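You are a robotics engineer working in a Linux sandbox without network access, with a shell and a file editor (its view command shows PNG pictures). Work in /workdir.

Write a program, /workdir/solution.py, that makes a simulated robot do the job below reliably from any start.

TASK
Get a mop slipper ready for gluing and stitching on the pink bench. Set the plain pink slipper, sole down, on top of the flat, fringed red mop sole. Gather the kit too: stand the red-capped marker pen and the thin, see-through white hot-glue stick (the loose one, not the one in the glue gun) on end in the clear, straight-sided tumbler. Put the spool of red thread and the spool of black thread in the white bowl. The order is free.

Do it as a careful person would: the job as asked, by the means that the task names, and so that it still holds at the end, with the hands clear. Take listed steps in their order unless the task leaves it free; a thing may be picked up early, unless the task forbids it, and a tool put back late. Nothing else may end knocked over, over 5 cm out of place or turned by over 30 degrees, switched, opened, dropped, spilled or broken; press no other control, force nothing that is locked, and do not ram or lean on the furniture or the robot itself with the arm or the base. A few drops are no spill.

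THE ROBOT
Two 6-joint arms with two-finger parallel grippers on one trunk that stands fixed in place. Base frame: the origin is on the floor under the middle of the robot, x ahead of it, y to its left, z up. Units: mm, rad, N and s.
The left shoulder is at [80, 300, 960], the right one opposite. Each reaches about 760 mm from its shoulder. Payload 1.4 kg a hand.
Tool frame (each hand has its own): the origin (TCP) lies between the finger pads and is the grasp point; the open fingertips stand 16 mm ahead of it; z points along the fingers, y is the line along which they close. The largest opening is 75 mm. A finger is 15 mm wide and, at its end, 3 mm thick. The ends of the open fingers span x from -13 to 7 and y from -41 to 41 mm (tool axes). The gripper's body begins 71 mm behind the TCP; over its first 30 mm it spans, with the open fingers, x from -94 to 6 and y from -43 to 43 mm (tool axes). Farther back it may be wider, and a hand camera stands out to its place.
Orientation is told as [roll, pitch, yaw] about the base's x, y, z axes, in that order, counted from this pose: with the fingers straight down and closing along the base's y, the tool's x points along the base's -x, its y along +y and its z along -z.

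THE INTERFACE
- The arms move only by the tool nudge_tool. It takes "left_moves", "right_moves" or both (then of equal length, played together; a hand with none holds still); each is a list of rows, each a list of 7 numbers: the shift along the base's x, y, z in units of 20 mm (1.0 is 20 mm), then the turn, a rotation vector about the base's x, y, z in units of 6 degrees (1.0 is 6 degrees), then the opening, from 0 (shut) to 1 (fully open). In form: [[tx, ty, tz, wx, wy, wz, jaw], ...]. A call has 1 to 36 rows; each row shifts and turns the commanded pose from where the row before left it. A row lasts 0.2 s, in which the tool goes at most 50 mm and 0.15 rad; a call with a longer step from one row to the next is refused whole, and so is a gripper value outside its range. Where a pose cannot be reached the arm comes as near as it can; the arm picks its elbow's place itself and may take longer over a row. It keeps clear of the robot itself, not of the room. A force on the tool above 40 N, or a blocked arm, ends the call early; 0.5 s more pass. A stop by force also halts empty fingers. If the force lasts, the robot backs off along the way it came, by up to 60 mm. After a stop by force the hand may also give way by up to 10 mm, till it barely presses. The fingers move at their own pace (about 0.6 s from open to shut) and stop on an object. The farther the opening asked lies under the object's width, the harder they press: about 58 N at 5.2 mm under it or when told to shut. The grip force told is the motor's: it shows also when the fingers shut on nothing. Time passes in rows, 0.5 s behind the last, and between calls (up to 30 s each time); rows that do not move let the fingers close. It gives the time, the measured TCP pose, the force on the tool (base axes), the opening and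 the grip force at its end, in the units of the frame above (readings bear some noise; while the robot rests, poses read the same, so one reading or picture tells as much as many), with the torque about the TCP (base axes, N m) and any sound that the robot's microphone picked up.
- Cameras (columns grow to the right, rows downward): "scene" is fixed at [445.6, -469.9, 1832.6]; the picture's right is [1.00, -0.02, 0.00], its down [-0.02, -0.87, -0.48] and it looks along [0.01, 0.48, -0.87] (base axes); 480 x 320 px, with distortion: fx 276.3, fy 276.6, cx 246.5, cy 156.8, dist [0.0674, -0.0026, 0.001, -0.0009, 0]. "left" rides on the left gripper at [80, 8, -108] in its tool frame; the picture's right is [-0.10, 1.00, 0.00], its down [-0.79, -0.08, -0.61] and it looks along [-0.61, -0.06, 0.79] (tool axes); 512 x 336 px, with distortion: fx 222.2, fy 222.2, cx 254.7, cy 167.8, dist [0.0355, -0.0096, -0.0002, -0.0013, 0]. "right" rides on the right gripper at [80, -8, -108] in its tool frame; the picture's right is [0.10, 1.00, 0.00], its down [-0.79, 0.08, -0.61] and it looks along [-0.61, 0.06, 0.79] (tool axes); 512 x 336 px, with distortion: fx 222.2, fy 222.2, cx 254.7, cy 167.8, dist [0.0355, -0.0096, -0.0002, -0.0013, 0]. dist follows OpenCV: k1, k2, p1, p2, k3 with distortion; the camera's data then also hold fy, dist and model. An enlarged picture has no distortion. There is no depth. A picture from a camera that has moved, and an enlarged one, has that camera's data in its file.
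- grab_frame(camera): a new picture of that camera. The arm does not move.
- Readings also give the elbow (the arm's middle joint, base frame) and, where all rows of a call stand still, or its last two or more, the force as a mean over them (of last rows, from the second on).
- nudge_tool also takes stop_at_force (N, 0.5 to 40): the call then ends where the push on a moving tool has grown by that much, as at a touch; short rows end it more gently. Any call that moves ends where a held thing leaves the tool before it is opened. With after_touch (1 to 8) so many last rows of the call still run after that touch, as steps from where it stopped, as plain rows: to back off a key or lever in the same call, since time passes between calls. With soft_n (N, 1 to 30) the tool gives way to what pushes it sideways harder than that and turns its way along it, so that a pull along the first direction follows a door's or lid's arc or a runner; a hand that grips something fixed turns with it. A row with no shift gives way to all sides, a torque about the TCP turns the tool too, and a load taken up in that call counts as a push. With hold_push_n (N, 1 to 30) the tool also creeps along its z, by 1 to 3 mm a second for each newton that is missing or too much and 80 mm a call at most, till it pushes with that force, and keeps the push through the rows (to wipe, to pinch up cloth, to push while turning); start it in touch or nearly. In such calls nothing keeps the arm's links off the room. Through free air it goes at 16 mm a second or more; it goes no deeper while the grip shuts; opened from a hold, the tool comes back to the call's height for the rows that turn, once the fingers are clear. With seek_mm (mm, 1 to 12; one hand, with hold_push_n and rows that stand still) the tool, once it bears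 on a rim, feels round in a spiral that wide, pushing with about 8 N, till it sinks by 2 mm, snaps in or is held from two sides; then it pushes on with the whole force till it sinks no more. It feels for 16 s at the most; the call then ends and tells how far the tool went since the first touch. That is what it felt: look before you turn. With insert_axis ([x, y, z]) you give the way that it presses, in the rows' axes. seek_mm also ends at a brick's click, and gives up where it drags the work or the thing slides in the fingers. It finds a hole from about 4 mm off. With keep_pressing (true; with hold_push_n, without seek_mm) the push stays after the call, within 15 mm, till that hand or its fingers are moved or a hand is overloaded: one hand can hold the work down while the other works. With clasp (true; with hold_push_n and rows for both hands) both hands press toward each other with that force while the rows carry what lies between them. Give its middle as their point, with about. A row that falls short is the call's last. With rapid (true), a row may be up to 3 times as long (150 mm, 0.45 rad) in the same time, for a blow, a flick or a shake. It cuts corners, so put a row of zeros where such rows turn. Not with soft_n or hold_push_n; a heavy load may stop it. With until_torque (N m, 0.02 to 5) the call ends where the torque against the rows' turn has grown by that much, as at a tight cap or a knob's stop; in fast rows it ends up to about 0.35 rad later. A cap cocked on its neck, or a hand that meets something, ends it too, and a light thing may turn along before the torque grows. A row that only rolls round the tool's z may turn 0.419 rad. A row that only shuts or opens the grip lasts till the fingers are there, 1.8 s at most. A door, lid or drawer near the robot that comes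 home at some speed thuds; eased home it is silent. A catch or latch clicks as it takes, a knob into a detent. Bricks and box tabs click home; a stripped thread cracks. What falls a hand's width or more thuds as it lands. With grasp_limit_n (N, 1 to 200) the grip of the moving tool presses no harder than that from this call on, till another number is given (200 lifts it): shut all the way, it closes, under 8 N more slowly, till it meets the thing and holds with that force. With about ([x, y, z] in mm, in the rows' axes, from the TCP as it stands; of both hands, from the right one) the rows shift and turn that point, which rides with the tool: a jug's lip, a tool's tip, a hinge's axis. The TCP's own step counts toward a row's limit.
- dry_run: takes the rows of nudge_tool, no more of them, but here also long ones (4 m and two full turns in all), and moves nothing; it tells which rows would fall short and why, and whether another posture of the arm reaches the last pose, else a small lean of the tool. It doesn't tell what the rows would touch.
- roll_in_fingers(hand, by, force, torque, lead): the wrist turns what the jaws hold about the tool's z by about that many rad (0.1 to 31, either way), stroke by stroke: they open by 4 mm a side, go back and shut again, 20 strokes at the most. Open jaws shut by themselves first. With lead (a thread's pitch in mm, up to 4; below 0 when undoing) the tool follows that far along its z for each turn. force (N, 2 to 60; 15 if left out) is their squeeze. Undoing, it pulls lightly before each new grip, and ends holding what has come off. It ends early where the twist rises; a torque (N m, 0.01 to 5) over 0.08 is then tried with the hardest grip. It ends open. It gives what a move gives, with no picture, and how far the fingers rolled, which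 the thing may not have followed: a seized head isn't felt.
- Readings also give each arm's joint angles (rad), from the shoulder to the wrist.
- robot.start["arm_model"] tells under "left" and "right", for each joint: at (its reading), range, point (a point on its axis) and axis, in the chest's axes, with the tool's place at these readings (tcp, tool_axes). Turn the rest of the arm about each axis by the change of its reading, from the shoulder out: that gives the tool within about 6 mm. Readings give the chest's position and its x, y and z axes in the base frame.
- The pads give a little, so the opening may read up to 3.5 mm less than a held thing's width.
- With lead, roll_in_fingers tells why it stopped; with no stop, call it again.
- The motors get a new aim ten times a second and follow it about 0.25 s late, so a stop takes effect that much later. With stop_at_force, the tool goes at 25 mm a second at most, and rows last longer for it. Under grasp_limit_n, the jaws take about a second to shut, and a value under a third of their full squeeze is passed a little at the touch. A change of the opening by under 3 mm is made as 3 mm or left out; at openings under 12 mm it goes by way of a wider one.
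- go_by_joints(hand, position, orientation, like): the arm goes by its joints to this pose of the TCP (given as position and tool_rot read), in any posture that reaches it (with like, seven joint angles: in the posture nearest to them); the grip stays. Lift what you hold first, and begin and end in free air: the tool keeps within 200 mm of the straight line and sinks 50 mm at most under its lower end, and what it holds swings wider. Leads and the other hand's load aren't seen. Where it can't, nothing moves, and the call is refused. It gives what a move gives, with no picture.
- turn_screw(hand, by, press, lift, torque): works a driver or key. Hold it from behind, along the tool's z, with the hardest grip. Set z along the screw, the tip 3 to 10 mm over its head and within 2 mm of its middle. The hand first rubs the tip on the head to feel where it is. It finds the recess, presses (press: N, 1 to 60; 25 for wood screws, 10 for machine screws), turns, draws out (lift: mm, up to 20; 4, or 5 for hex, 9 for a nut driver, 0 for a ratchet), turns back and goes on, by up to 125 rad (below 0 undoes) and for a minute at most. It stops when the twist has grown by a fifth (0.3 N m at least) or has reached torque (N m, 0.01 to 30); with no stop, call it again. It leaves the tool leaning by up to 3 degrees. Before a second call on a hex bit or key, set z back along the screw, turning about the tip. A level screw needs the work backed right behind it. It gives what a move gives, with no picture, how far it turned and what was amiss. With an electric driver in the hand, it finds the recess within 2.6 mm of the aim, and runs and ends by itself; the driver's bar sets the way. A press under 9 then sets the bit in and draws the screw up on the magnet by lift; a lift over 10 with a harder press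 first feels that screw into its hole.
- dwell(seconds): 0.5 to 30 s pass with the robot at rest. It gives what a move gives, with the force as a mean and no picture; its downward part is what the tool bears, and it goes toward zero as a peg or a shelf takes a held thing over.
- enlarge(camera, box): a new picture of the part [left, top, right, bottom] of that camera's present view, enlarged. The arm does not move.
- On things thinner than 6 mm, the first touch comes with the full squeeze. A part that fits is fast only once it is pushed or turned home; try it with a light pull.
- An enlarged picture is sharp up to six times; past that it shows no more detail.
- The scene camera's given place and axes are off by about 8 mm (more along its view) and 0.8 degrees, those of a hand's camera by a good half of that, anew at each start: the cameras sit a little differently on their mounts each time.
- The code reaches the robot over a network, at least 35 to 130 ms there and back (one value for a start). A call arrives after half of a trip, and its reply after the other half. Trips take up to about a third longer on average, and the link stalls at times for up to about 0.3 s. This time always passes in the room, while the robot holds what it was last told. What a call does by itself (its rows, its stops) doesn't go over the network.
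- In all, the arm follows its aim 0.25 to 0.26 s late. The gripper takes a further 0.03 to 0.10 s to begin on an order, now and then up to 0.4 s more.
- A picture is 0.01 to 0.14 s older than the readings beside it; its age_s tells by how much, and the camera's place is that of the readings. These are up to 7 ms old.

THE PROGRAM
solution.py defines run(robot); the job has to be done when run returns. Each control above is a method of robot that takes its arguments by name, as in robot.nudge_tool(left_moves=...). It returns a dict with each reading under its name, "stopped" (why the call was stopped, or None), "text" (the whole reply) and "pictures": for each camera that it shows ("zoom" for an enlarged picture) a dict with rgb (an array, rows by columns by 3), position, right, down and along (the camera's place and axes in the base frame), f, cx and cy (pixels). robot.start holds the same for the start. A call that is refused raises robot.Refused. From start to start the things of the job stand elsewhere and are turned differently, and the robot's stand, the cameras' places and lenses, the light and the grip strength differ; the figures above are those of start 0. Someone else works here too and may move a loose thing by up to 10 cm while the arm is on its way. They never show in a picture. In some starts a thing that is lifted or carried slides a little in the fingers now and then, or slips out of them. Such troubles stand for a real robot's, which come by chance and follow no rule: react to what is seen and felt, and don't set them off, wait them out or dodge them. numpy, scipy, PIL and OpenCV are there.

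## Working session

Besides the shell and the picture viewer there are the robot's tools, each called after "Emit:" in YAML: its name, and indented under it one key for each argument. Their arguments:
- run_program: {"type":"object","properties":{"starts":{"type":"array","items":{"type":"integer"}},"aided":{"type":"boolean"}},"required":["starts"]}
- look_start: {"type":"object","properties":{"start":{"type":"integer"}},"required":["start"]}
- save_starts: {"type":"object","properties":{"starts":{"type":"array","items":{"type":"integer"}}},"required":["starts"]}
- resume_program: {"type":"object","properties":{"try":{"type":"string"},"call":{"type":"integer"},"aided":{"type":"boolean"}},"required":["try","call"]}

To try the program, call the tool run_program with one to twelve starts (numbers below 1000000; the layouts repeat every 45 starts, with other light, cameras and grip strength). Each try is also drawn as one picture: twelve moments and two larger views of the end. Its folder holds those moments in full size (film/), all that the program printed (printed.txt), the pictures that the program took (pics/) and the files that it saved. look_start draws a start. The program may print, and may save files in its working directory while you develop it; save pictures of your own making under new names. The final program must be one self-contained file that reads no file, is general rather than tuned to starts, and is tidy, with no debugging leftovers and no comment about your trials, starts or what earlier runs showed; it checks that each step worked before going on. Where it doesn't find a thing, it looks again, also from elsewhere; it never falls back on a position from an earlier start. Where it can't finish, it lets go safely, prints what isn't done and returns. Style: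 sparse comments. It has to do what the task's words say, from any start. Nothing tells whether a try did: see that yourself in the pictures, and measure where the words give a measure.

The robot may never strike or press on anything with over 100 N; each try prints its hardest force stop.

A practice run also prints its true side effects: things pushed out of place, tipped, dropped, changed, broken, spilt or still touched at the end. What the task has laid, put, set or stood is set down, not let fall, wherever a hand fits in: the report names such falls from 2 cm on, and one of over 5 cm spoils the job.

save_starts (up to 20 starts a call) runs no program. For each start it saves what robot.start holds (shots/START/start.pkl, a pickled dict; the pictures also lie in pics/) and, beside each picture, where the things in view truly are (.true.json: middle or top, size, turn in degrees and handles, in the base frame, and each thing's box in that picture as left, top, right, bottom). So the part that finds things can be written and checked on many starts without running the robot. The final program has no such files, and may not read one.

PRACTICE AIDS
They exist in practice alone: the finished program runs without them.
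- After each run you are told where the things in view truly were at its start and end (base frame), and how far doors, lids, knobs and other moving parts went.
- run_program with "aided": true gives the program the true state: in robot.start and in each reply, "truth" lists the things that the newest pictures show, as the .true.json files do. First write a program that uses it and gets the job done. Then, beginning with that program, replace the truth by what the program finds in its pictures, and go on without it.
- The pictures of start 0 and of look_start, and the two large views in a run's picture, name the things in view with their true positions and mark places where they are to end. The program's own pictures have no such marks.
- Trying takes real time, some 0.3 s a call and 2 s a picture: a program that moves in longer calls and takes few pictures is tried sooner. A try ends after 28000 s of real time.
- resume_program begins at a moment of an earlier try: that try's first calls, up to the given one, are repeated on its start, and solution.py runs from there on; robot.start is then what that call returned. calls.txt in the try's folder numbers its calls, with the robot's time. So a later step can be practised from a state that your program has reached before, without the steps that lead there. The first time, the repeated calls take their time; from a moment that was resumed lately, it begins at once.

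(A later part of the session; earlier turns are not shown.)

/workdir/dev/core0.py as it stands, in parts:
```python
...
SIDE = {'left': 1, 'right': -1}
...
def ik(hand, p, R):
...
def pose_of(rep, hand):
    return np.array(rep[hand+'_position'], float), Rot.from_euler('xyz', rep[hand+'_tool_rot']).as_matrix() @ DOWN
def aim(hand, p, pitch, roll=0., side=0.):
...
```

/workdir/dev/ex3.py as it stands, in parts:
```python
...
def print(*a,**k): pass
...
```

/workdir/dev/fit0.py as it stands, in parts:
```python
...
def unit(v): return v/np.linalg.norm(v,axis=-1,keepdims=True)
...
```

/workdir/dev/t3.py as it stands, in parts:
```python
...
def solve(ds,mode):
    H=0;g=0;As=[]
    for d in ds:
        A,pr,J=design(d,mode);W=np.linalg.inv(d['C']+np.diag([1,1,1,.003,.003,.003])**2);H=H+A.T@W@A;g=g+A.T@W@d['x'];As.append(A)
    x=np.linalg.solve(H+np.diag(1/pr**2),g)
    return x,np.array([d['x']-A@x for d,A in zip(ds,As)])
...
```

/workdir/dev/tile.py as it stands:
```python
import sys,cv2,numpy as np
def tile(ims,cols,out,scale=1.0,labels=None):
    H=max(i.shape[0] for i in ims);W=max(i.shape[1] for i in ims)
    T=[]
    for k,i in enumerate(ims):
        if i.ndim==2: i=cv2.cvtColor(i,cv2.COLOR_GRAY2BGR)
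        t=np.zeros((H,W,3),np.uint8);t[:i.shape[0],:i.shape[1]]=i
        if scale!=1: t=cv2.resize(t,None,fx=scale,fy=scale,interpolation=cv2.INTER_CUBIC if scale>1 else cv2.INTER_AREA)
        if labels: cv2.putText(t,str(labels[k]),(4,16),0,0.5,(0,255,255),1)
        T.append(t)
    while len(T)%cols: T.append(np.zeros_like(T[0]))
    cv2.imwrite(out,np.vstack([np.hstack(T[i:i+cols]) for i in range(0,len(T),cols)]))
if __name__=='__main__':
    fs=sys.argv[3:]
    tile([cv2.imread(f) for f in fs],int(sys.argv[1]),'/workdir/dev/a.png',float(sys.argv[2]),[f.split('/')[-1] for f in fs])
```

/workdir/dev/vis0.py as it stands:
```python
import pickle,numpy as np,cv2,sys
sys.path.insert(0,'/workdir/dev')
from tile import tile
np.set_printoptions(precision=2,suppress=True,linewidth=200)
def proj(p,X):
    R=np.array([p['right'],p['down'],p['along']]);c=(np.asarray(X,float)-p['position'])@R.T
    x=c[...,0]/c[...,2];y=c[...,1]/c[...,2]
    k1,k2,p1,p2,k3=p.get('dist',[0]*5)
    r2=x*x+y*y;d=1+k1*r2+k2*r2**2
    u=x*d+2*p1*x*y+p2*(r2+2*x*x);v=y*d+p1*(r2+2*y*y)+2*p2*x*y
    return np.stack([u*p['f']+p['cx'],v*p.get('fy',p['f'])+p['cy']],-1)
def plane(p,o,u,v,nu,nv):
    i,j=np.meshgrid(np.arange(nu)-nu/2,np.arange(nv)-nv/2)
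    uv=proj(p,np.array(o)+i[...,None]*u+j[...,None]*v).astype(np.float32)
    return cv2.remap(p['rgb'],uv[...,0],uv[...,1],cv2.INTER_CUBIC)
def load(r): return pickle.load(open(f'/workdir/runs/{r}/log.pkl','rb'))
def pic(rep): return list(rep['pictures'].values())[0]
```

Emit:
run_program:
  starts: [0]

```text
start 0: the program ran to its end; ended at 31 s after 22 calls; force stops 0; side effects: none; picture: runs/008_start0/film.png
truly, at the start (base frame, mm): thread spool middle [632.0, -146.0, 821.0], turned -132.0 degrees; white bowl middle [646.0, 20.0, 831.0], turned -93.0 degrees; thread spool middle [533.0, -158.0, 821.0], turned 48.0 degrees; glue stick middle [495.0, -76.0, 803.0], turned 118.0 degrees; tumbler middle [589.0, -334.0, 855.0], turned -174.0 degrees; marker pen middle [501.0, -317.0, 809.0], turned -83.0 degrees; right-foot plain slipper middle [562.0, 221.0, 834.0], turned -9.0 degrees; mop sole middle [599.0, 494.0, 808.0], turned 83.0 degrees; craft drawer middle [670.0, 300.0, 673.0], slid to 0.0 (shut 0.0, open 340.0); mending drawer middle [670.0, -233.0, 673.0], slid to 0.0 (shut 0.0, open 340.0)
truly, at the end (base frame, mm): thread spool middle [632.0, -146.0, 821.0], turned -132.0 degrees; white bowl middle [646.0, 20.0, 831.0], turned -93.0 degrees; thread spool middle [533.0, -158.0, 821.0], turned 48.0 degrees; glue stick middle [495.0, -76.0, 803.0], turned 118.0 degrees; tumbler middle [589.0, -334.0, 855.0], turned -174.0 degrees; marker pen middle [501.0, -317.0, 809.0], turned -83.0 degrees; right-foot plain slipper middle [562.0, 221.0, 834.0], turned -9.0 degrees; mop sole middle [599.0, 494.0, 808.0], turned 83.0 degrees; glue gun plug middle [900.0, -528.0, 885.0], turned -180.0 degrees; loaded glue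 stick middle [958.0, -355.0, 816.0], slid to 0.0 (shut 0.0, open 80.0); craft drawer middle [670.0, 300.0, 673.0], slid to 0.0 (shut 0.0, open 340.0); glue gun middle [929.0, -249.0, 816.0], turned 128.0 degrees; glue gun trigger middle [935.0, -256.0, 816.0], slid to -0.0 (shut 0.0, open 14.0); glue gun cord middle [1089.0, -401.0, 805.0]; mending drawer middle [670.0, -233.0, 673.0], slid to 0.0 (shut 0.0, open 340.0)
truly, parts that move: craft drawer slides from 0 (shut) to 340 (open) mm: 0 at the start, 0 to 0 on the way, 0 at the end; mending drawer slides from 0 (shut) to 340 (open) mm: 0 at the start, 0 to 0 on the way, 0 at the end; loaded glue stick slides from 0 (shut) to 80 (open) mm: 0 at the start, 0 to 0 on the way, 0 at the end; glue gun trigger slides from 0 (shut) to 14 (open) mm: -0 at the start, -0 to -0 on the way, -0 at the end
```

```bash
cd /workdir && cat runs/008_start0/out.txt
```

```text
up right t 1.4 err [-0.7 -1.1 -4.1] [ 0.23  0.57 -0.  ] F [-3.2, -0.9, -1.9] 75.1 None None
over right t 6.0 err [0.1 1.7 9.6] [-0.39 -0.61  0.03] F [0.2, -0.6, 2.2] 75.1 None
z910 right t 9.6 err [0.7 0.8 9.6] [-0.34 -0.51  0.03] F [-0.4, 0.6, 2.4] 75.1 None None
z895 right t 11.1 err [0.5 1.  6.3] [-0.19 -0.14  0.03] F [-1.1, -0.2, 1.6] 75.1 None None
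z885 right t 12.3 err [0.7 1.2 7.3] [-0.18 -0.14  0.09] F [-4.7, 1.5, 2.3] 75.1 None None
z875 right t 13.5 err [ 1.9  0.3 19.9] [-0.71 -1.41  0.03] F [-5.6, 2.3, 5.3] 75.1 None None
z865 right t 14.7 err [ 4.3 -0.3 32.5] [-1.29 -2.85  0.03] F [-7.3, 3.7, 7.9] 75.1 None None
z855 right t 15.9 err [ 6.7 -1.6 45.7] [-1.9  -4.35  0.03] F [-8.4, 3.1, 9.4] 75.1 None None
z845 right t 17.2 err [ 8.9 -2.4 58.7] [-2.55 -5.95  0.03] F [-9.6, 4.4, 12.2] 75.1 None None
z835 right t 18.4 err [12.4 -4.2 71.9] [-3.19 -7.55  0.03] F [-9.6, 4.2, 13.4] 75.1 None None
up right t 19.7 err [ -1.3   1.6 -45.3] [ 1.14  2.66 -0.09] F [0.9, 0.6, 1.5] 75.1 None None
bend 0.5 right t 21.6 err [ -6.3  -1.4 -28.6] [ 1.73  4.03 -0.18] F [-10.8, 3.1, 7.9] 75.1 None
    [-0.386, 1.323, 0.0, 0.733, -0.321, 1.569, 0.002]
bend 0.35 right t 22.7 err [ -6.2  -1.7 -27.7] [ 1.68  3.93 -0.18] F [-14.0, 5.9, 9.1] 75.1 None
    [-0.386, 1.403, 0.0, 0.572, -0.243, 1.569, 0.002]
bend 0.25 right t 23.7 err [ -7.4  -1.4 -27. ] [ 1.68  3.93 -0.18] F [-9.3, 3.6, 7.9] 75.1 None
    [-0.386, 1.433, 0.0, 0.511, -0.211, 1.569, 0.002]
bend 0.15 right t 24.7 err [ -7.3  -1.2 -26.3] [ 1.65  3.88 -0.18] F [-6.5, 2.4, 6.8] 75.1 None
    [-0.386, 1.473, 0.0, 0.428, -0.169, 1.569, 0.002]
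bend 0.08 right t 25.8 err [ -7.3  -0.9 -25.8] [ 1.65  3.88 -0.18] F [-4.1, 2.0, 7.3] 75.1 None
    [-0.386, 1.494, 0.0, 0.386, -0.148, 1.569, 0.002]
    [-0.386, 1.494, 0.0, 0.386, -0.148, 1.569, 0.002]
    [-0.386, 1.494, 0.0, 0.386, -0.148, 1.569, 0.002]
bend 0.5 right t 27.6 err [ 31.  -16.6  35.9] [-3.51 -8.71 -0.34] F [3.6, -1.8, 8.3] 75.1 None
    [-0.386, 1.422, 0.0, 0.475, 0.033, 1.571, 0.0]
bend 0.35 right t 28.4 err [ 22.9 -13.1  31.2] [-2.8  -6.95 -0.34] F [1.1, -1.4, 9.5] 75.1 None
    [-0.386, 1.517, 0.0, 0.278, 0.169, 1.571, 0.0]
bend 0.25 right t 29.2 err [ 19.3 -11.7  31.8] [-2.8  -6.95 -0.34] F [2.1, -1.4, 8.0] 75.1 None
    [-0.386, 1.517, 0.0, 0.278, 0.168, 1.571, 0.0]
bend 0.15 right t 30.2 err [ 16.9 -10.6  32.3] [-2.8  -6.95 -0.34] F [0.6, -0.9, 10.3] 75.1 None
    [-0.384, 1.517, 0.0, 0.279, 0.168, 1.571, 0.0]
bend 0.08 right t 31.1 err [ 15.9 -10.2  32.7] [-2.8  -6.95 -0.34] F [0.9, -1.3, 10.1] 75.1 None
    [-0.384, 1.517, 0.0, 0.279, 0.168, 1.571, 0.0]
    [-0.384, 1.517, 0.0, 0.279, 0.168, 1.571, 0.0]
    [-0.384, 1.517, 0.0, 0.279, 0.168, 1.571, 0.0]
```

View /workdir/runs/008_start0/film.png

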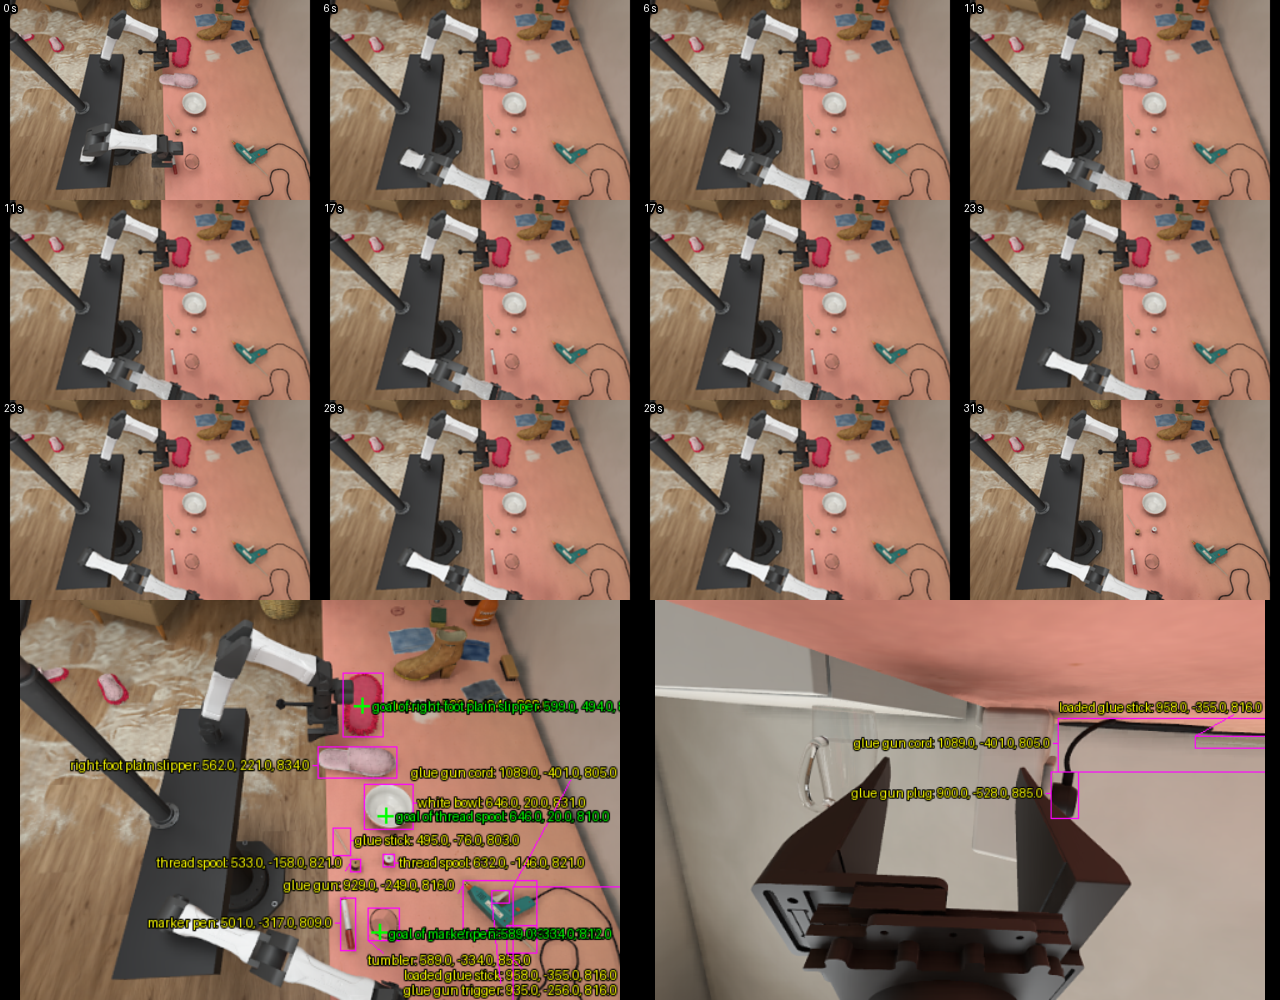

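```bash
cd /workdir && cat > dev/t5.py <<'E'
from fit0 import *
import matplotlib
E
python3 -c "import matplotlib" ; cat > dev/t5.py <<'E'
from fit0 import *
def qread(r,h):
    j=r[h+'_joint angles'];return ik(h,*pose_of(r,h))
for run in ['006_start0','006_start3','006_start4','007_start13','007_start19','007_start21','007_start31']:
  L=load(run)
  for h in SIDE:
    E=[];S=[];prev=None;Q=[]
    for n,k,r in L:
        if n=='nudge_tool' and k['tag'] in('pose','park'):
            qc=ik(h,*k['cmd'][h]);q=qread(r,h)
            if qc is None or q is None: prev=None;continue
            # motor coordinates
            m=lambda q:np.array([q[0],q[1],q[2]-q[1],q[3]-q[2],q[4],q[5]])
            if prev is not None: E.append(np.degrees(m(q)-m(qc)));S.append(np.degrees(m(qc)-prev));Q.append(q)
            prev=m(qc)
    E=np.array(E);S=np.array(S);o=[]
    for j in range(6):
        m=np.abs(S[:,j])>3;A=np.c_[np.sign(S[m,j]),np.ones(m.sum())];x=np.linalg.lstsq(A,E[m,j],rcond=None)[0]
        o.append('%5.2f %5.2f (%.2f)'%(*x,np.std(E[m,j]-A@x)))
    print(run,h[0],' |'.join(o))
E
python3 dev/t5.py; python3 dev/tile.py 3 1 shots/{2,4,19,21,31,13,7,9,12}/pics/000_scene.png
```

```text
006_start0 l -0.21 -0.04 (0.14) |-0.60 -0.05 (0.15) |-0.53  0.24 (0.31) |-0.36 -0.11 (0.29) |-0.31  0.00 (0.06) |-0.21 -0.06 (0.16)
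006_start0 r -0.18  0.11 (0.20) |-0.59  0.08 (0.18) |-0.45 -0.22 (0.26) |-0.33  0.26 (0.17) |-0.37  0.10 (0.12) |-0.33  0.02 (0.15)
006_start3 l -0.12 -0.04 (0.10) |-0.68 -0.02 (0.34) |-0.60  0.12 (0.52) |-0.30 -0.08 (0.31) |-0.17  0.06 (0.09) |-0.27  0.00 (0.17)
006_start3 r -0.26 -0.08 (0.12) |-0.58  0.11 (0.27) |-0.38  0.10 (0.60) |-0.58 -0.08 (0.39) |-0.27 -0.10 (0.09) |-0.24 -0.04 (0.13)
006_start4 l -0.16  0.02 (0.16) |-0.54 -0.00 (0.26) |-0.45 -0.12 (0.55) |-0.42  0.11 (0.38) |-0.28  0.08 (0.11) |-0.30 -0.09 (0.09)
006_start4 r -0.16 -0.02 (0.08) |-0.53 -0.01 (0.26) |-0.33 -0.05 (0.37) |-0.34  0.26 (0.17) |-0.32 -0.03 (0.17) |-0.29 -0.16 (0.12)
007_start13 l -0.17 -0.20 (0.18) |-0.60 -0.18 (0.22) |-0.52  0.34 (0.30) |-0.38 -0.21 (0.29) |-0.27 -0.25 (0.22) |-0.27 -0.17 (0.16)
007_start13 r -0.21  0.01 (0.10) |-0.50  0.13 (0.24) |-0.30 -0.08 (0.35) |-0.31  0.05 (0.34) |-0.42  0.05 (0.19) |-0.29  0.08 (0.12)
007_start19 l -0.12  0.07 (0.18) |-0.51 -0.00 (0.22) |-0.32  0.05 (0.36) |-0.28  0.11 (0.31) |-0.33  0.09 (0.20) |-0.28  0.09 (0.19)
007_start19 r -0.21 -0.14 (0.15) |-0.52 -0.16 (0.17) |-0.48  0.34 (0.28) |-0.46 -0.09 (0.33) |-0.35 -0.10 (0.22) |-0.25 -0.15 (0.18)
007_start21 l -0.21  0.06 (0.08) |-0.60  0.07 (0.14) |-0.50  0.03 (0.25) |-0.23  0.07 (0.31) |-0.27 -0.03 (0.18) |-0.28  0.02 (0.18)
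007_start21 r -0.23 -0.06 (0.17) |-0.61 -0.10 (0.24) |-0.65  0.38 (0.30) |-0.48 -0.24 (0.31) |-0.41 -0.00 (0.24) |-0.43  0.00 (0.17)
007_start31 l -0.19 -0.10 (0.10) |-0.60 -0.05 (0.30) |-0.48  0.27 (0.46) |-0.45 -0.17 (0.32) |-0.37 -0.12 (0.21) |-0.33 -0.17 (0.33)
007_start31 r -0.21 -0.04 (0.10) |-0.53  0.05 (0.19) |-0.47 -0.01 (0.24) |-0.53 -0.03 (0.27) |-0.39  0.00 (0.21) |-0.34 -0.07 (0.16)Traceback (most recent call last):
  File "<string>", line 1, in <module>
    import matplotlib
ModuleNotFoundError: No module named 'matplotlib'
```

View /workdir/dev/a.png

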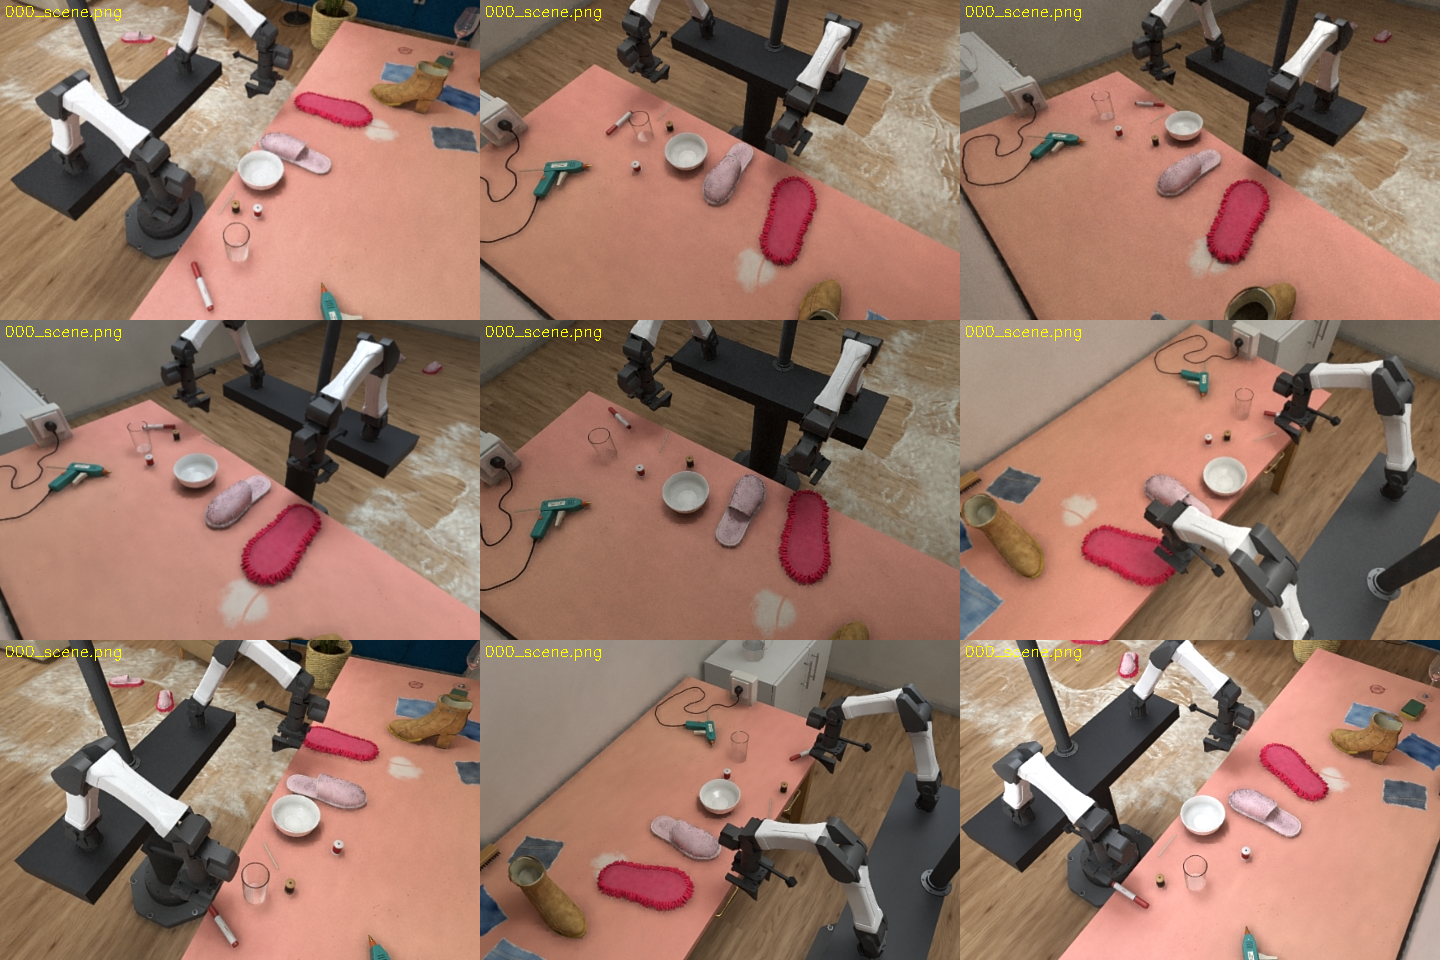

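```bash
cd /workdir && cat > dev/t6.py <<'E'
from fit0 import *
E=[];C=[]
for s in range(50):
    d=pickle.load(open(f'shots/{s}/start.pkl','rb'))
    C.append(np.r_[d['chest position'],np.ravel(d['chest axes'])])
C=np.array(C);print(C.min(0),C.max(0));print(d['arm_model']['left']['range'])
for run in ['007_start13','007_start19']:
  L=load(run)
  for n,k,r in L:
    if 'left_position' in r:
      for h in SIDE:
        j=r[h+'_joint angles'];s=j[1];f=s+j[3]-0.24;t=f+j[4]+0.24
        q=ik(h,*pose_of(r,h))
        if q is not None: E.append(np.r_[q-[j[0],s,f,t,j[5]-np.pi/2,j[6]],q[4]+j[5]-np.pi/2,q[5]+j[6]])
E=np.array(E);print(E.mean(0)*1000,E.std(0)*1000)
G=np.array([[x,y,800] for x in range(520,850,15) for y in range(-450,500,15)],float)
for run in ['007_start13','007_start19','006_start6']:
  L=load(run)
  for cam in('scene','right'):
    o=[]
    for n,k,r in L:
      if k and k.get('camera')==cam:
        p=pic(r);u=proj(p,G);H,W=p['rgb'].shape[:2];m=(u[:,0]>0)&(u[:,0]<W-1)&(u[:,1]>0)&(u[:,1]<H-1)&((G-p['position'])@p['along']>50)
        c=p['rgb'][u[m,1].astype(int),u[m,0].astype(int)]
        if len(c)>9:o.append(np.median(c,0).astype(int))
    print(run,cam,*o[:14])
V=pickle.load(open('dev/views.pkl','rb'))
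def col(p,X):
    u=proj(p,np.array(X,float)).reshape(-1,2).round().astype(int);u=np.clip(u,0,[479,319]);return np.median(p['rgb'][u[:,1],u[:,0]],0)
from collections import defaultdict
M=defaultdict(list)
for s,v in V.items():
    for o in v['T']:
        if o['name'] not in v['pics']: continue
        p=v['pics'][o['name']];c=np.array(o['centre']);a=np.radians(o['yaw']);u=np.array([np.cos(a),np.sin(a),0]);w=np.cross(Z,u)
        b=np.median(p['rgb'].reshape(-1,3),0)
        if 'stick' in o['name']: bb=b
        ln=lambda a,b,z,y=0:[c*[1,1,0]+u*t+w*y+Z*(800+z) for t in np.linspace(a,b,9)]
        if 'stick' in o['name']: M['stick'].append(col(p,ln(-40,40,3.5))/b)
        if 'marker' in o['name']: M['barrel'].append(col(p,ln(-50,0,9))/b);M['cap'].append(col(p,ln(20,60,9))/b)
        if 'slipper' in o['name']: M['heel'].append(col(p,ln(-120,-70,15,25))/b);M['vamp'].append(col(p,ln(0,70,45))/b)
        if 'mop sole' in o['name']: M['pad'].append(col(p,ln(-100,100,10))/b);M['fringe'].append(col(p,ln(-100,80,8,58))/b)
        if 'spool' in o['name']:
            e=unit((p['position']-c)*[1,1,0]);th=col(p,[c+e*12.5+Z*z for z in range(-8,5)])/b;fl=col(p,[c+Z*21.5+9*np.array([np.cos(t),np.sin(t),0]) for t in range(9)])/b
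            k='red' if th[0]>.45 else 'black';M[k].append(th);M[k+'fl'].append(fl)
for k,v in M.items(): print(k,np.median(v,0),np.min(v,0),np.max(v,0))
E
python3 dev/t6.py
cat > dev/v4.py <<'E'
from fit0 import *
V=pickle.load(open('dev/views.pkl','rb'))
ims=[v['pics'][n]['rgb'][:,80:400,::-1] for n in('tumbler','white bowl') for s,v in V.items()]
tile(ims,6,'dev/a.png',.8)
E
python3 dev/v4.py
```

```text
[ -0.2  -0.3 959.8   1.    0.    0.    0.    1.    0.    0.    0.    1. ] [  0.2   0.2 960.2   1.    0.    0.    0.    1.    0.    0.    0.    1. ]
[[-2.58309, 3.01942], [-1.53589, 2.05949], [0.0, 0.0], [0.03491, 3.05433], [-1.53589, 1.53589], [0.03491, 3.10669], [-2.05949, 2.05949]]
[  -5.72   -1.4     0.88    0.47  399.78  459.75 -330.21 -519.29] [ 251.72    1.96    1.41    1.24  599.73 1114.66  542.01 1214.34]
007_start13 scene [214 145 123] [216 146 123] [214 145 123] [209 141 119] [203 137 115] [215 146 123] [217 149 129] [218 148 125] [225 150 130] [217 146 123] [226 149 129] [209 141 120] [203 135 112]
007_start13 right [222 153 134] [221 155 136] [227 155 136] [233 160 140] [221 154 136] [230 157 137] [220 151 132] [227 155 136] [221 155 136] [230 159 139] [218 148 130] [225 154 135] [230 157 138] [226 159 140]
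007_start19 scene [197 135 117] [199 136 119] [197 135 118] [194 133 115] [182 124 108] [201 137 119] [191 133 118] [199 137 119] [207 140 123] [205 138 121] [209 141 124] [192 130 115] [183 123 108]
007_start19 right [225 157 140] [239 165 146] [237 162 145] [236 162 144] [217 153 137] [237 163 145] [254 183 163] [223 154 136] [230 163 145] [243 171 152] [217 154 139] [229 163 145] [237 168 150] [223 155 139]
006_start6 scene [197 134 118] [173 116 101] [171 114  99] [168 111  97] [163 108  94] [174 115 100] [168 117 105] [177 118 104] [178 117 104] [175 116 101] [183 121 108] [167 110  96] [162 107  93]
006_start6 right [254 217 198] [253 206 188] [254 253 233] [253 207 188] [255 254 245] [255 254 232] [255 254 244] [255 252 228] [255 254 239] [253 223 201] [255 247 221] [255 241 215] [254 239 215] [255 255 254]
red [0.53 0.17 0.15] [0.48 0.15 0.13] [1.03 0.99 0.97]
redfl [0.94 1.34 1.49] [0.91 0.95 0.94] [1.01 1.36 1.51]
black [0.19 0.17 0.17] [0.14 0.13 0.12] [0.32 0.31 0.3 ]
blackfl [0.79 0.89 0.71] [0.76 0.87 0.66] [0.9  0.94 0.88]
stick [0.84 1.01 1.02] [0.77 0.91 0.87] [1.03 1.19 1.23]
barrel [0.94 1.33 1.45] [0.79 1.04 1.13] [1.17 1.74 1.95]
cap [0.7  0.41 0.44] [0.52 0.23 0.23] [0.96 0.89 1.02]
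heel [1.09 1.33 1.5 ] [0.46 0.66 0.78] [1.15 1.37 1.63]
vamp [1.02 1.22 1.41] [0.84 0.97 1.13] [1.07 1.32 1.57]
pad [0.96 0.51 0.79] [0.95 0.48 0.77] [1.   0.56 0.88]
fringe [0.9  0.24 0.54] [0.74 0.18 0.41] [1.02 0.32 0.65]
```

View /workdir/dev/a.png

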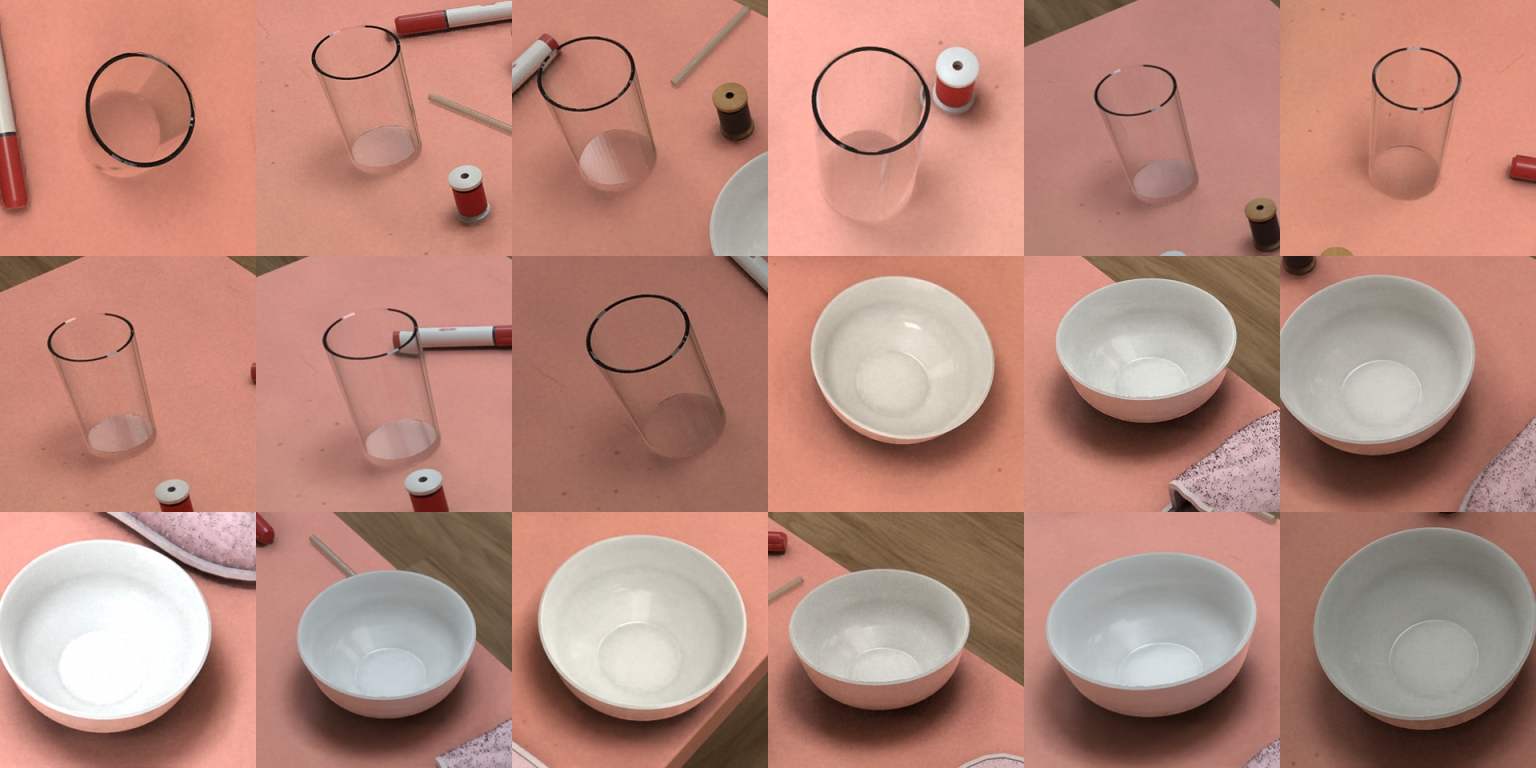

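```bash
cd /workdir && cat > dev/t7.py <<'E'
from fit0 import *
np.set_printoptions(precision=3)
L=load('007_start13');i=0
for n,k,r in L:
    if n=='nudge_tool' and i<7:
      i+=1
      for h in SIDE:
        print(h,np.array(r[h+'_joint angles']),ik(h,*pose_of(r,h)))
print([ (n,list(r)) for n,k,r in L if n!='nudge_tool'][1:3])
E
python3 dev/t7.py
```

```text
left [0.003 0.257 0.    1.548 1.347 1.564 0.   ] [-0.004  0.253  1.566  3.154  0.007  0.   ]
right [ 0.     0.241  0.     1.564  1.347  1.566 -0.002] [-0.001  0.239  1.564  3.153 -0.006 -0.001]
left [-0.007 -0.211  0.     2.089  1.265  1.564 -0.005] [ 0.007 -0.216  1.636  3.143  0.007  0.006]
right [-0.002 -0.215  0.     2.098  1.271  1.566 -0.003] [-0.003 -0.217  1.641  3.155 -0.006 -0.003]
left [-0.044  0.19   0.     1.506  0.997  1.337 -0.309] [0.045 0.186 1.456 2.692 0.234 0.31 ]
right [-0.058  0.38   0.     1.246  1.166  1.491 -0.14 ] [-0.058  0.376  1.388  2.791 -0.08  -0.14 ]
left [0.208 0.499 0.    1.009 1.438 1.691 0.506] [-0.209  0.495  1.27   2.946 -0.121 -0.507]
right [ 0.417 -0.019  0.     1.684  1.005  1.607 -0.143] [ 0.416 -0.023  1.425  2.67   0.037 -0.145]
left [0.195 0.337 0.    1.232 1.363 1.503 0.361] [-0.197  0.336  1.33   2.934  0.066 -0.361]
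right [-0.253  0.192  0.     1.578  1.042  1.395  0.354] [-0.254  0.19   1.531  2.812 -0.177  0.356]
left [0.134 0.483 0.    1.112 1.433 1.457 0.627] [-0.135  0.481  1.355  3.027  0.114 -0.627]
right [-0.106  0.646  0.     0.845  1.272  1.529 -0.325] [-0.107  0.643  1.253  2.764 -0.042 -0.325]
left [ 0.276  0.234  0.     1.428  1.121  1.319 -1.429] [-0.273  0.235  1.423  2.784  0.251  1.431]
right [-0.14  -0.07   0.     1.756  1.033  1.342  0.209] [-0.14  -0.074  1.446  2.72  -0.229  0.211]
[('grab_frame', ['stopped', 'text', 'taken', 'truth', 'pictures']), ('enlarge', ['stopped', 'text', '2.85 times; it has an f, cx and cy of its own', 'truth', 'pictures'])]
```

```bash
mkdir -p /workdir/src && cd /workdir && cat > src/a_geom.py <<'E'
"""Sets the slipper on the mop sole, the spools in the bowl, and the marker and glue stick in the tumbler."""
from collections import namedtuple
from itertools import product

import cv2
import numpy as np
from scipy.spatial.transform import Rotation

BENCH = 800.0
X, Y, Z = np.eye(3)
SIDE = {'left': 1, 'right': -1}
rad = np.radians
norm = np.linalg.norm


# ---------------------------------------------------------------- geometry and kinematics

def unit(v):
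    return v / np.maximum(norm(v, axis=-1, keepdims=True), 1e-9)


def turn(axis, angle=1.0):
    v = np.asarray(angle, float)[..., None] * axis
    return Rotation.from_rotvec(v.reshape(-1, 3)).as_matrix().reshape(v.shape + (3,))


def rotvec(R):
    return Rotation.from_matrix(R).as_rotvec()


def pose(p=(0, 0, 0), R=np.eye(3)):
    p = np.asarray(p, float)
    T = np.zeros(np.broadcast_shapes(p.shape[:-1], R.shape[:-2]) + (4, 4))
    T[..., :3, :3], T[..., :3, 3], T[..., 3, 3] = R, p, 1
    return T


def inv(T):
    R = np.swapaxes(T[..., :3, :3], -1, -2)
    return pose(-(R @ T[..., :3, 3:])[..., 0], R)


def apply(T, points):
    return points @ np.swapaxes(T[..., :3, :3], -1, -2) + T[..., None, :3, 3]


def shifted(T, by):
    return pose(T[..., :3, 3] + by, T[..., :3, :3])


def twisted(T, twist):
    return pose(T[..., :3, 3] + twist[..., :3], turn(twist[..., 3:]) @ T[..., :3, :3])


def twist_between(A, B):
    return np.r_[B[:3, 3] - A[:3, 3], rotvec(B[:3, :3] @ A[:3, :3].T)]


def grid(*axes):
    return np.array(list(product(*axes)), float).T


def pointing(azimuth, pitch, roll=0.0):
    """Tool axes with the fingers leaning from straight down toward an azimuth."""
    return turn(Z, azimuth) @ turn(Y, np.pi - pitch) @ turn(Z, roll)


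UPPER, FORE, LINK = 264.0, 252.3, 73.8
WRIST = np.array([-43.3, 0, -166.7])


def base(hand):
    return np.array([60.0, 300 * SIDE[hand], 960])


def skeleton(hand, q):
    """Shoulder, elbow and the two wrist joints for joint angles q."""
    slope = np.cumsum(q[..., 1:4], -1)
    out = 20 + np.cumsum(np.sin(slope) * [UPPER, FORE, LINK], -1)
    up = np.cumsum(np.cos(slope) * [UPPER, FORE, LINK], -1)
    return base(hand) + np.stack([out * np.cos(q[..., :1]), out * np.sin(q[..., :1]), up], -1)


def fk(hand, q):
    R = turn(Z, q[..., 0]) @ turn(Y, q[..., 1:4].sum(-1)) @ turn(X, q[..., 4]) @ turn(Z, q[..., 5])
    return pose(skeleton(hand, q)[..., 2, :] - R @ WRIST, R)


def ik(hand, T):
    """Joint angles for a tool pose, and the reach left over in mm."""
    W = T[..., :3, 3] + T[..., :3, :3] @ WRIST - base(hand)
    azimuth = np.arctan2(W[..., 1], W[..., 0])
    M = turn(Z, -azimuth) @ T[..., :3, :3]
    slope = np.arctan2(M[..., 0, 2], M[..., 2, 2]) % (2 * np.pi)
    out = np.hypot(W[..., 0], W[..., 1]) - 20 - LINK * np.sin(slope)
    up = W[..., 2] - LINK * np.cos(slope)
    span = np.hypot(out, up)
    bend = np.arccos(np.clip((span ** 2 - UPPER ** 2 - FORE ** 2) / (2 * UPPER * FORE), -1, 1))
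    shoulder = np.arctan2(out, up) - np.arctan2(FORE * np.sin(bend), UPPER + FORE * np.cos(bend))
    q = np.stack([azimuth, shoulder, bend, slope - shoulder - bend, -np.arcsin(np.clip(M[..., 1, 2], -1, 1)),
                  np.arctan2(M[..., 1, 0], M[..., 1, 1])], -1)
    return q, UPPER + FORE - span


def joint_margin(q):
    return np.min(np.minimum(q - [-1.2, -1.2, -1.0, -1.29, -1.4, -2.05], [1.2, 2.0, 2.7, 1.77, 1.4, 2.05] - q), -1)


def read_pose(reply, hand):
    R = Rotation.from_euler('xyz', reply[hand + '_tool_rot']).as_matrix()
    return pose(reply[hand + '_position'], R @ np.diag([-1.0, 1, -1]))


E
cat > src/b_shapes.py <<'E'
# ---------------------------------------------------------------- shapes

# Colours as multiples of the bench's own.
PLAIN, WHITE, RED, BLACK = (1, 1, 1), (.96, 1.34, 1.48), (.62, .24, .24), (.2, .18, .18)
TAN, MILKY, PINK, CRIMSON = (.79, .89, .71), (.86, 1.01, 1.03), (.98, 1.2, 1.38), (.9, .28, .56)
SMOKY = (.45, .45, .45)


def contrast(a, b):
    """Channel weights that give 1 for the step from colour b to a, and little for shading."""
    a, b = np.array(a, float), np.array(b, float)
    w = np.linalg.solve(.04 * np.eye(3) + np.outer(a, a) + np.outer(b, b), a - b)
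    return w / (w @ (a - b))


def rings(profile, spacing=7.0):
    """Points on the surface that an (r, z) profile sweeps round the z axis."""
    profile = np.array(profile, float)
    points = []
    for a, b in zip(profile, profile[1:]):
        for r, z in np.linspace(a, b, int(norm(b - a) / spacing) + 2):
            angle = np.linspace(0, 2 * np.pi, int(2 * np.pi * r / spacing) + 6, endpoint=False)
            points.append(np.c_[r * np.cos(angle), r * np.sin(angle), angle * 0 + z])
    return np.unique(np.vstack(points).round(3), axis=0)


def arc(z, r, middle, half, left, right):
    n = max(3, int(2 * half * r / 5))
    angle = middle + half * ((np.arange(n) + .5) * 2 / n - 1)
    out = np.c_[np.cos(angle), np.sin(angle), np.zeros(n)]
    return r * out + z * Z, np.cross(Z, out), np.tile(contrast(left, right), (n, 1))


class Shape:
    """Origin on the bench, z up. edges(eye) gives outline points, their tangents and colour steps."""
    yaws = np.zeros(1)
    step = 3.0
    rough = 0.5
    seed = None


class Lathe(Shape):
    """Sections (from, to, radius, colour) on one axis, standing along z or lying along x."""

    def __init__(self, sections, lying=False, step=3.0, both_ways=False):
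        self.sections, self.lying, self.step = sections, lying, step
        self.radius = max(s[2] for s in sections)
        self.half = sections[-1][1]
        self.frame = pose(self.radius * Z, turn(Y, np.pi / 2)) if lying else pose(self.half * Z)
        profile = [(0, -self.half)] + [(r, z) for a, b, r, _ in sections for z in (a, b)] + [(0, self.half)]
        self.cloud = apply(self.frame, rings(profile))
        if lying:
            span = 2 * np.pi if both_ways else np.pi
            self.yaws = np.linspace(0, span, int(span * self.half / step / 1.3) + 6, endpoint=False)
            self.seed = (self.radius, next(c for a, b, r, c in sections if b > 0))

    def edges(self, eye):
        eye = apply(inv(self.frame), eye)[0]
        toward, far = np.arctan2(eye[1], eye[0]), np.hypot(eye[0], eye[1])
        parts = []
        for a, b, r, colour in self.sections:
            n = int((b - a) / 6)
            for side in (1, -1):
                angle = toward + side * np.arccos(min(r / far, .99))
                along = np.linspace(a + 2.5, b - 2.5, n)[:, None] * Z
                parts.append((along + r * np.array([np.cos(angle), np.sin(angle), 0]),
                              np.tile(side * Z, (n, 1)), np.tile(contrast(colour, PLAIN), (n, 1))))
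        for (_, z, r0, below), (_, _, r1, above) in zip(self.sections, self.sections[1:]):
            if below != above:
                parts.append(arc(z, max(r0, r1) if (eye[2] > z) == (r1 > r0) else min(r0, r1), toward, 1.1,
                                 above, below))
        for sign, (_, _, r, colour) in ((-1, self.sections[0]), (1, self.sections[-1])):
            facing = sign * eye[2] > self.half
            colours = (colour, PLAIN) if facing == (sign > 0) else (PLAIN, colour)
            parts.append(arc(sign * self.half, r, toward + np.pi * facing, 1.45, *(colours if facing else
                             ((PLAIN, colour) if sign > 0 else (colour, PLAIN)))))
        points, tangents, weights = map(np.vstack, zip(*parts))
        shown = np.ones(len(points), bool)
        for a, b, r, _ in self.sections:
            for z in (a, b):
                t = (z - points[:, 2]) / (eye[2] - points[:, 2] + 1e-6)
                crossing = points[:, :2] + t[:, None] * (eye - points)[:, :2]
                shown &= (t < 1e-4) | (t > 1) | (norm(crossing, axis=1) > r - .05)
        return apply(self.frame, points[shown]), tangents[shown] @ self.frame[:3, :3].T, weights[shown]


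class Vessel(Shape):
    """An open vessel, seen by its rim: circles (radius, colour inside, colour outside)."""

    def __init__(self, profile, circles, step):
        self.profile, self.step = np.array(profile, float), step
        self.radius, self.height = self.profile[-1]
        self.cloud = rings(profile)
        parts = [arc(self.height, r, 0, np.pi, inside, outside) for r, inside, outside in circles]
        self.rim = tuple(map(np.vstack, zip(*parts)))

    def edges(self, eye):
        return self.rim


class Convex(Shape):
    """A nearly convex thing, seen by the hull of its corners."""

    def __init__(self, corners, colour, step, rough):
        self.corners, self.step, self.rough = corners, step, rough
        self.cloud = corners
        self.weight = contrast(colour, PLAIN)
        self.yaws = rad(np.arange(0, 360, 5))
        self.seed = (corners[:, 2].max() * .7, colour)

    def hull(self, eye):
        flat = (self.corners - eye)[:, :2] / np.maximum(eye[2] - self.corners[:, 2:], 5)
        ring = cv2.convexHull(np.float32(flat * 1000), returnPoints=False)[:, 0]
        a, b = ring, np.roll(ring, -1)
        length = norm(self.corners[a] - self.corners[b], axis=1)
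        count = np.where(length < 45, np.round(length / 10), 0).astype(int)
        share = np.concatenate([(np.arange(n) + .5) / n for n in count if n] + [[]])[:, None]
        return np.repeat(a, count), np.repeat(b, count), share

    def edges(self, eye):
        a, b, share = self.hull(eye)
        a, b = self.corners[a], self.corners[b]
        return a + share * (b - a), unit(b - a), np.tile(self.weight, (len(a), 1))


def slab(outline, heights):
    return np.array([(x, y, z) for x, left, right in outline for y in (left, right) for z in heights], float)


def slipper_corners(outline, crown, sole, boxy):
    """The sole, and over its front the arches of the vamp: crown holds their heights."""
    angle = np.linspace(0, np.pi, 13)[1:-1]
    across, up = np.sign(np.cos(angle)) * np.abs(np.cos(angle)) ** boxy, np.sin(angle) ** boxy
    arches = []
    for k, ((x, left, right), top) in enumerate(zip(outline[5:], crown)):
        arches.append(np.c_[x - 17 * up * (k == 0), (left + right) / 2 + ((left - right) / 2 - 3) * across,
                            sole[1] + (top - sole[1]) * up])
    return np.vstack([slab(outline, sole)] + arches)


SLIPPER_OUTLINE = [(-136, 8, -8), (-128, 25, -27), (-113, 37, -38), (-90, 41, -42), (-55, 41, -42), (-20, 42, -43),
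                   (5, 46, -46), (30, 51, -51), (55, 55, -53), (80, 56, -50), (100, 51, -41), (118, 42, -29),
                   (130, 29, -14), (137, 14, 2)]
MOP_OUTLINE = [(-159, 14, -14), (-148, 40, -40), (-128, 58, -58), (-100, 66, -66), (-60, 66, -66), (-20, 67, -67),
               (20, 73, -73), (55, 78, -77), (85, 78, -72), (115, 68, -58), (140, 50, -38), (158, 20, -6)]


def spool(flange, thread, lying):
    return Lathe([(-21.5, -16, 14, flange), (-16, 16, 12.5, thread), (16, 21.5, 14, flange)], lying)


SHAPES = {
    'mop sole': [Convex(slab(MOP_OUTLINE, (8,)), CRIMSON, 8, 3.5)],
    'bowl': [Vessel([(0, 10), (30, 10), (48, 17), (61, 30), (69, 45), (74, 61)], [(74.5, WHITE, PLAIN)], 5)],
    'slipper': [Convex(slipper_corners(SLIPPER_OUTLINE, (68, 66, 62, 57, 51, 44, 34, 24), (4, 14), .75), PINK, 6, 1.2)],
    'marker': [Lathe([(-67.5, -59.5, 7.7, RED), (-59.5, 11, 8.3, WHITE), (11, 67.5, 8.8, RED)], True, 4, True)],
    'red spool': [spool(WHITE, RED, False), spool(WHITE, RED, True)],
    'black spool': [spool(TAN, BLACK, False), spool(TAN, BLACK, True)],
    'tumbler': [Vessel([(0, 12), (30, 12), (34.5, 110)], [(36, SMOKY, PLAIN), (33.2, PLAIN, SMOKY)], 3)],
    'glue stick': [Lathe([(-50, 50, 3.5, MILKY)], True, 2.5)],
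}


E
python3 - <<'E'
import re
s=open('/workdir/src/b_shapes.py').read()
old=s[s.index("            colours = (colour, PLAIN) if facing =="):s.index("        points, tangents, weights = map")]
new="""            colours = (colour, PLAIN) if facing == (sign > 0) else (PLAIN, colour)
            parts.append(arc(sign * self.half, r, toward + np.pi * facing, 1.45, *colours))
"""
print(old)
open('/workdir/src/b_shapes.py','w').write(s.replace(old,new))
E
```

```text
            colours = (colour, PLAIN) if facing == (sign > 0) else (PLAIN, colour)
            parts.append(arc(sign * self.half, r, toward + np.pi * facing, 1.45, *(colours if facing else
                             ((PLAIN, colour) if sign > 0 else (colour, PLAIN)))))
```

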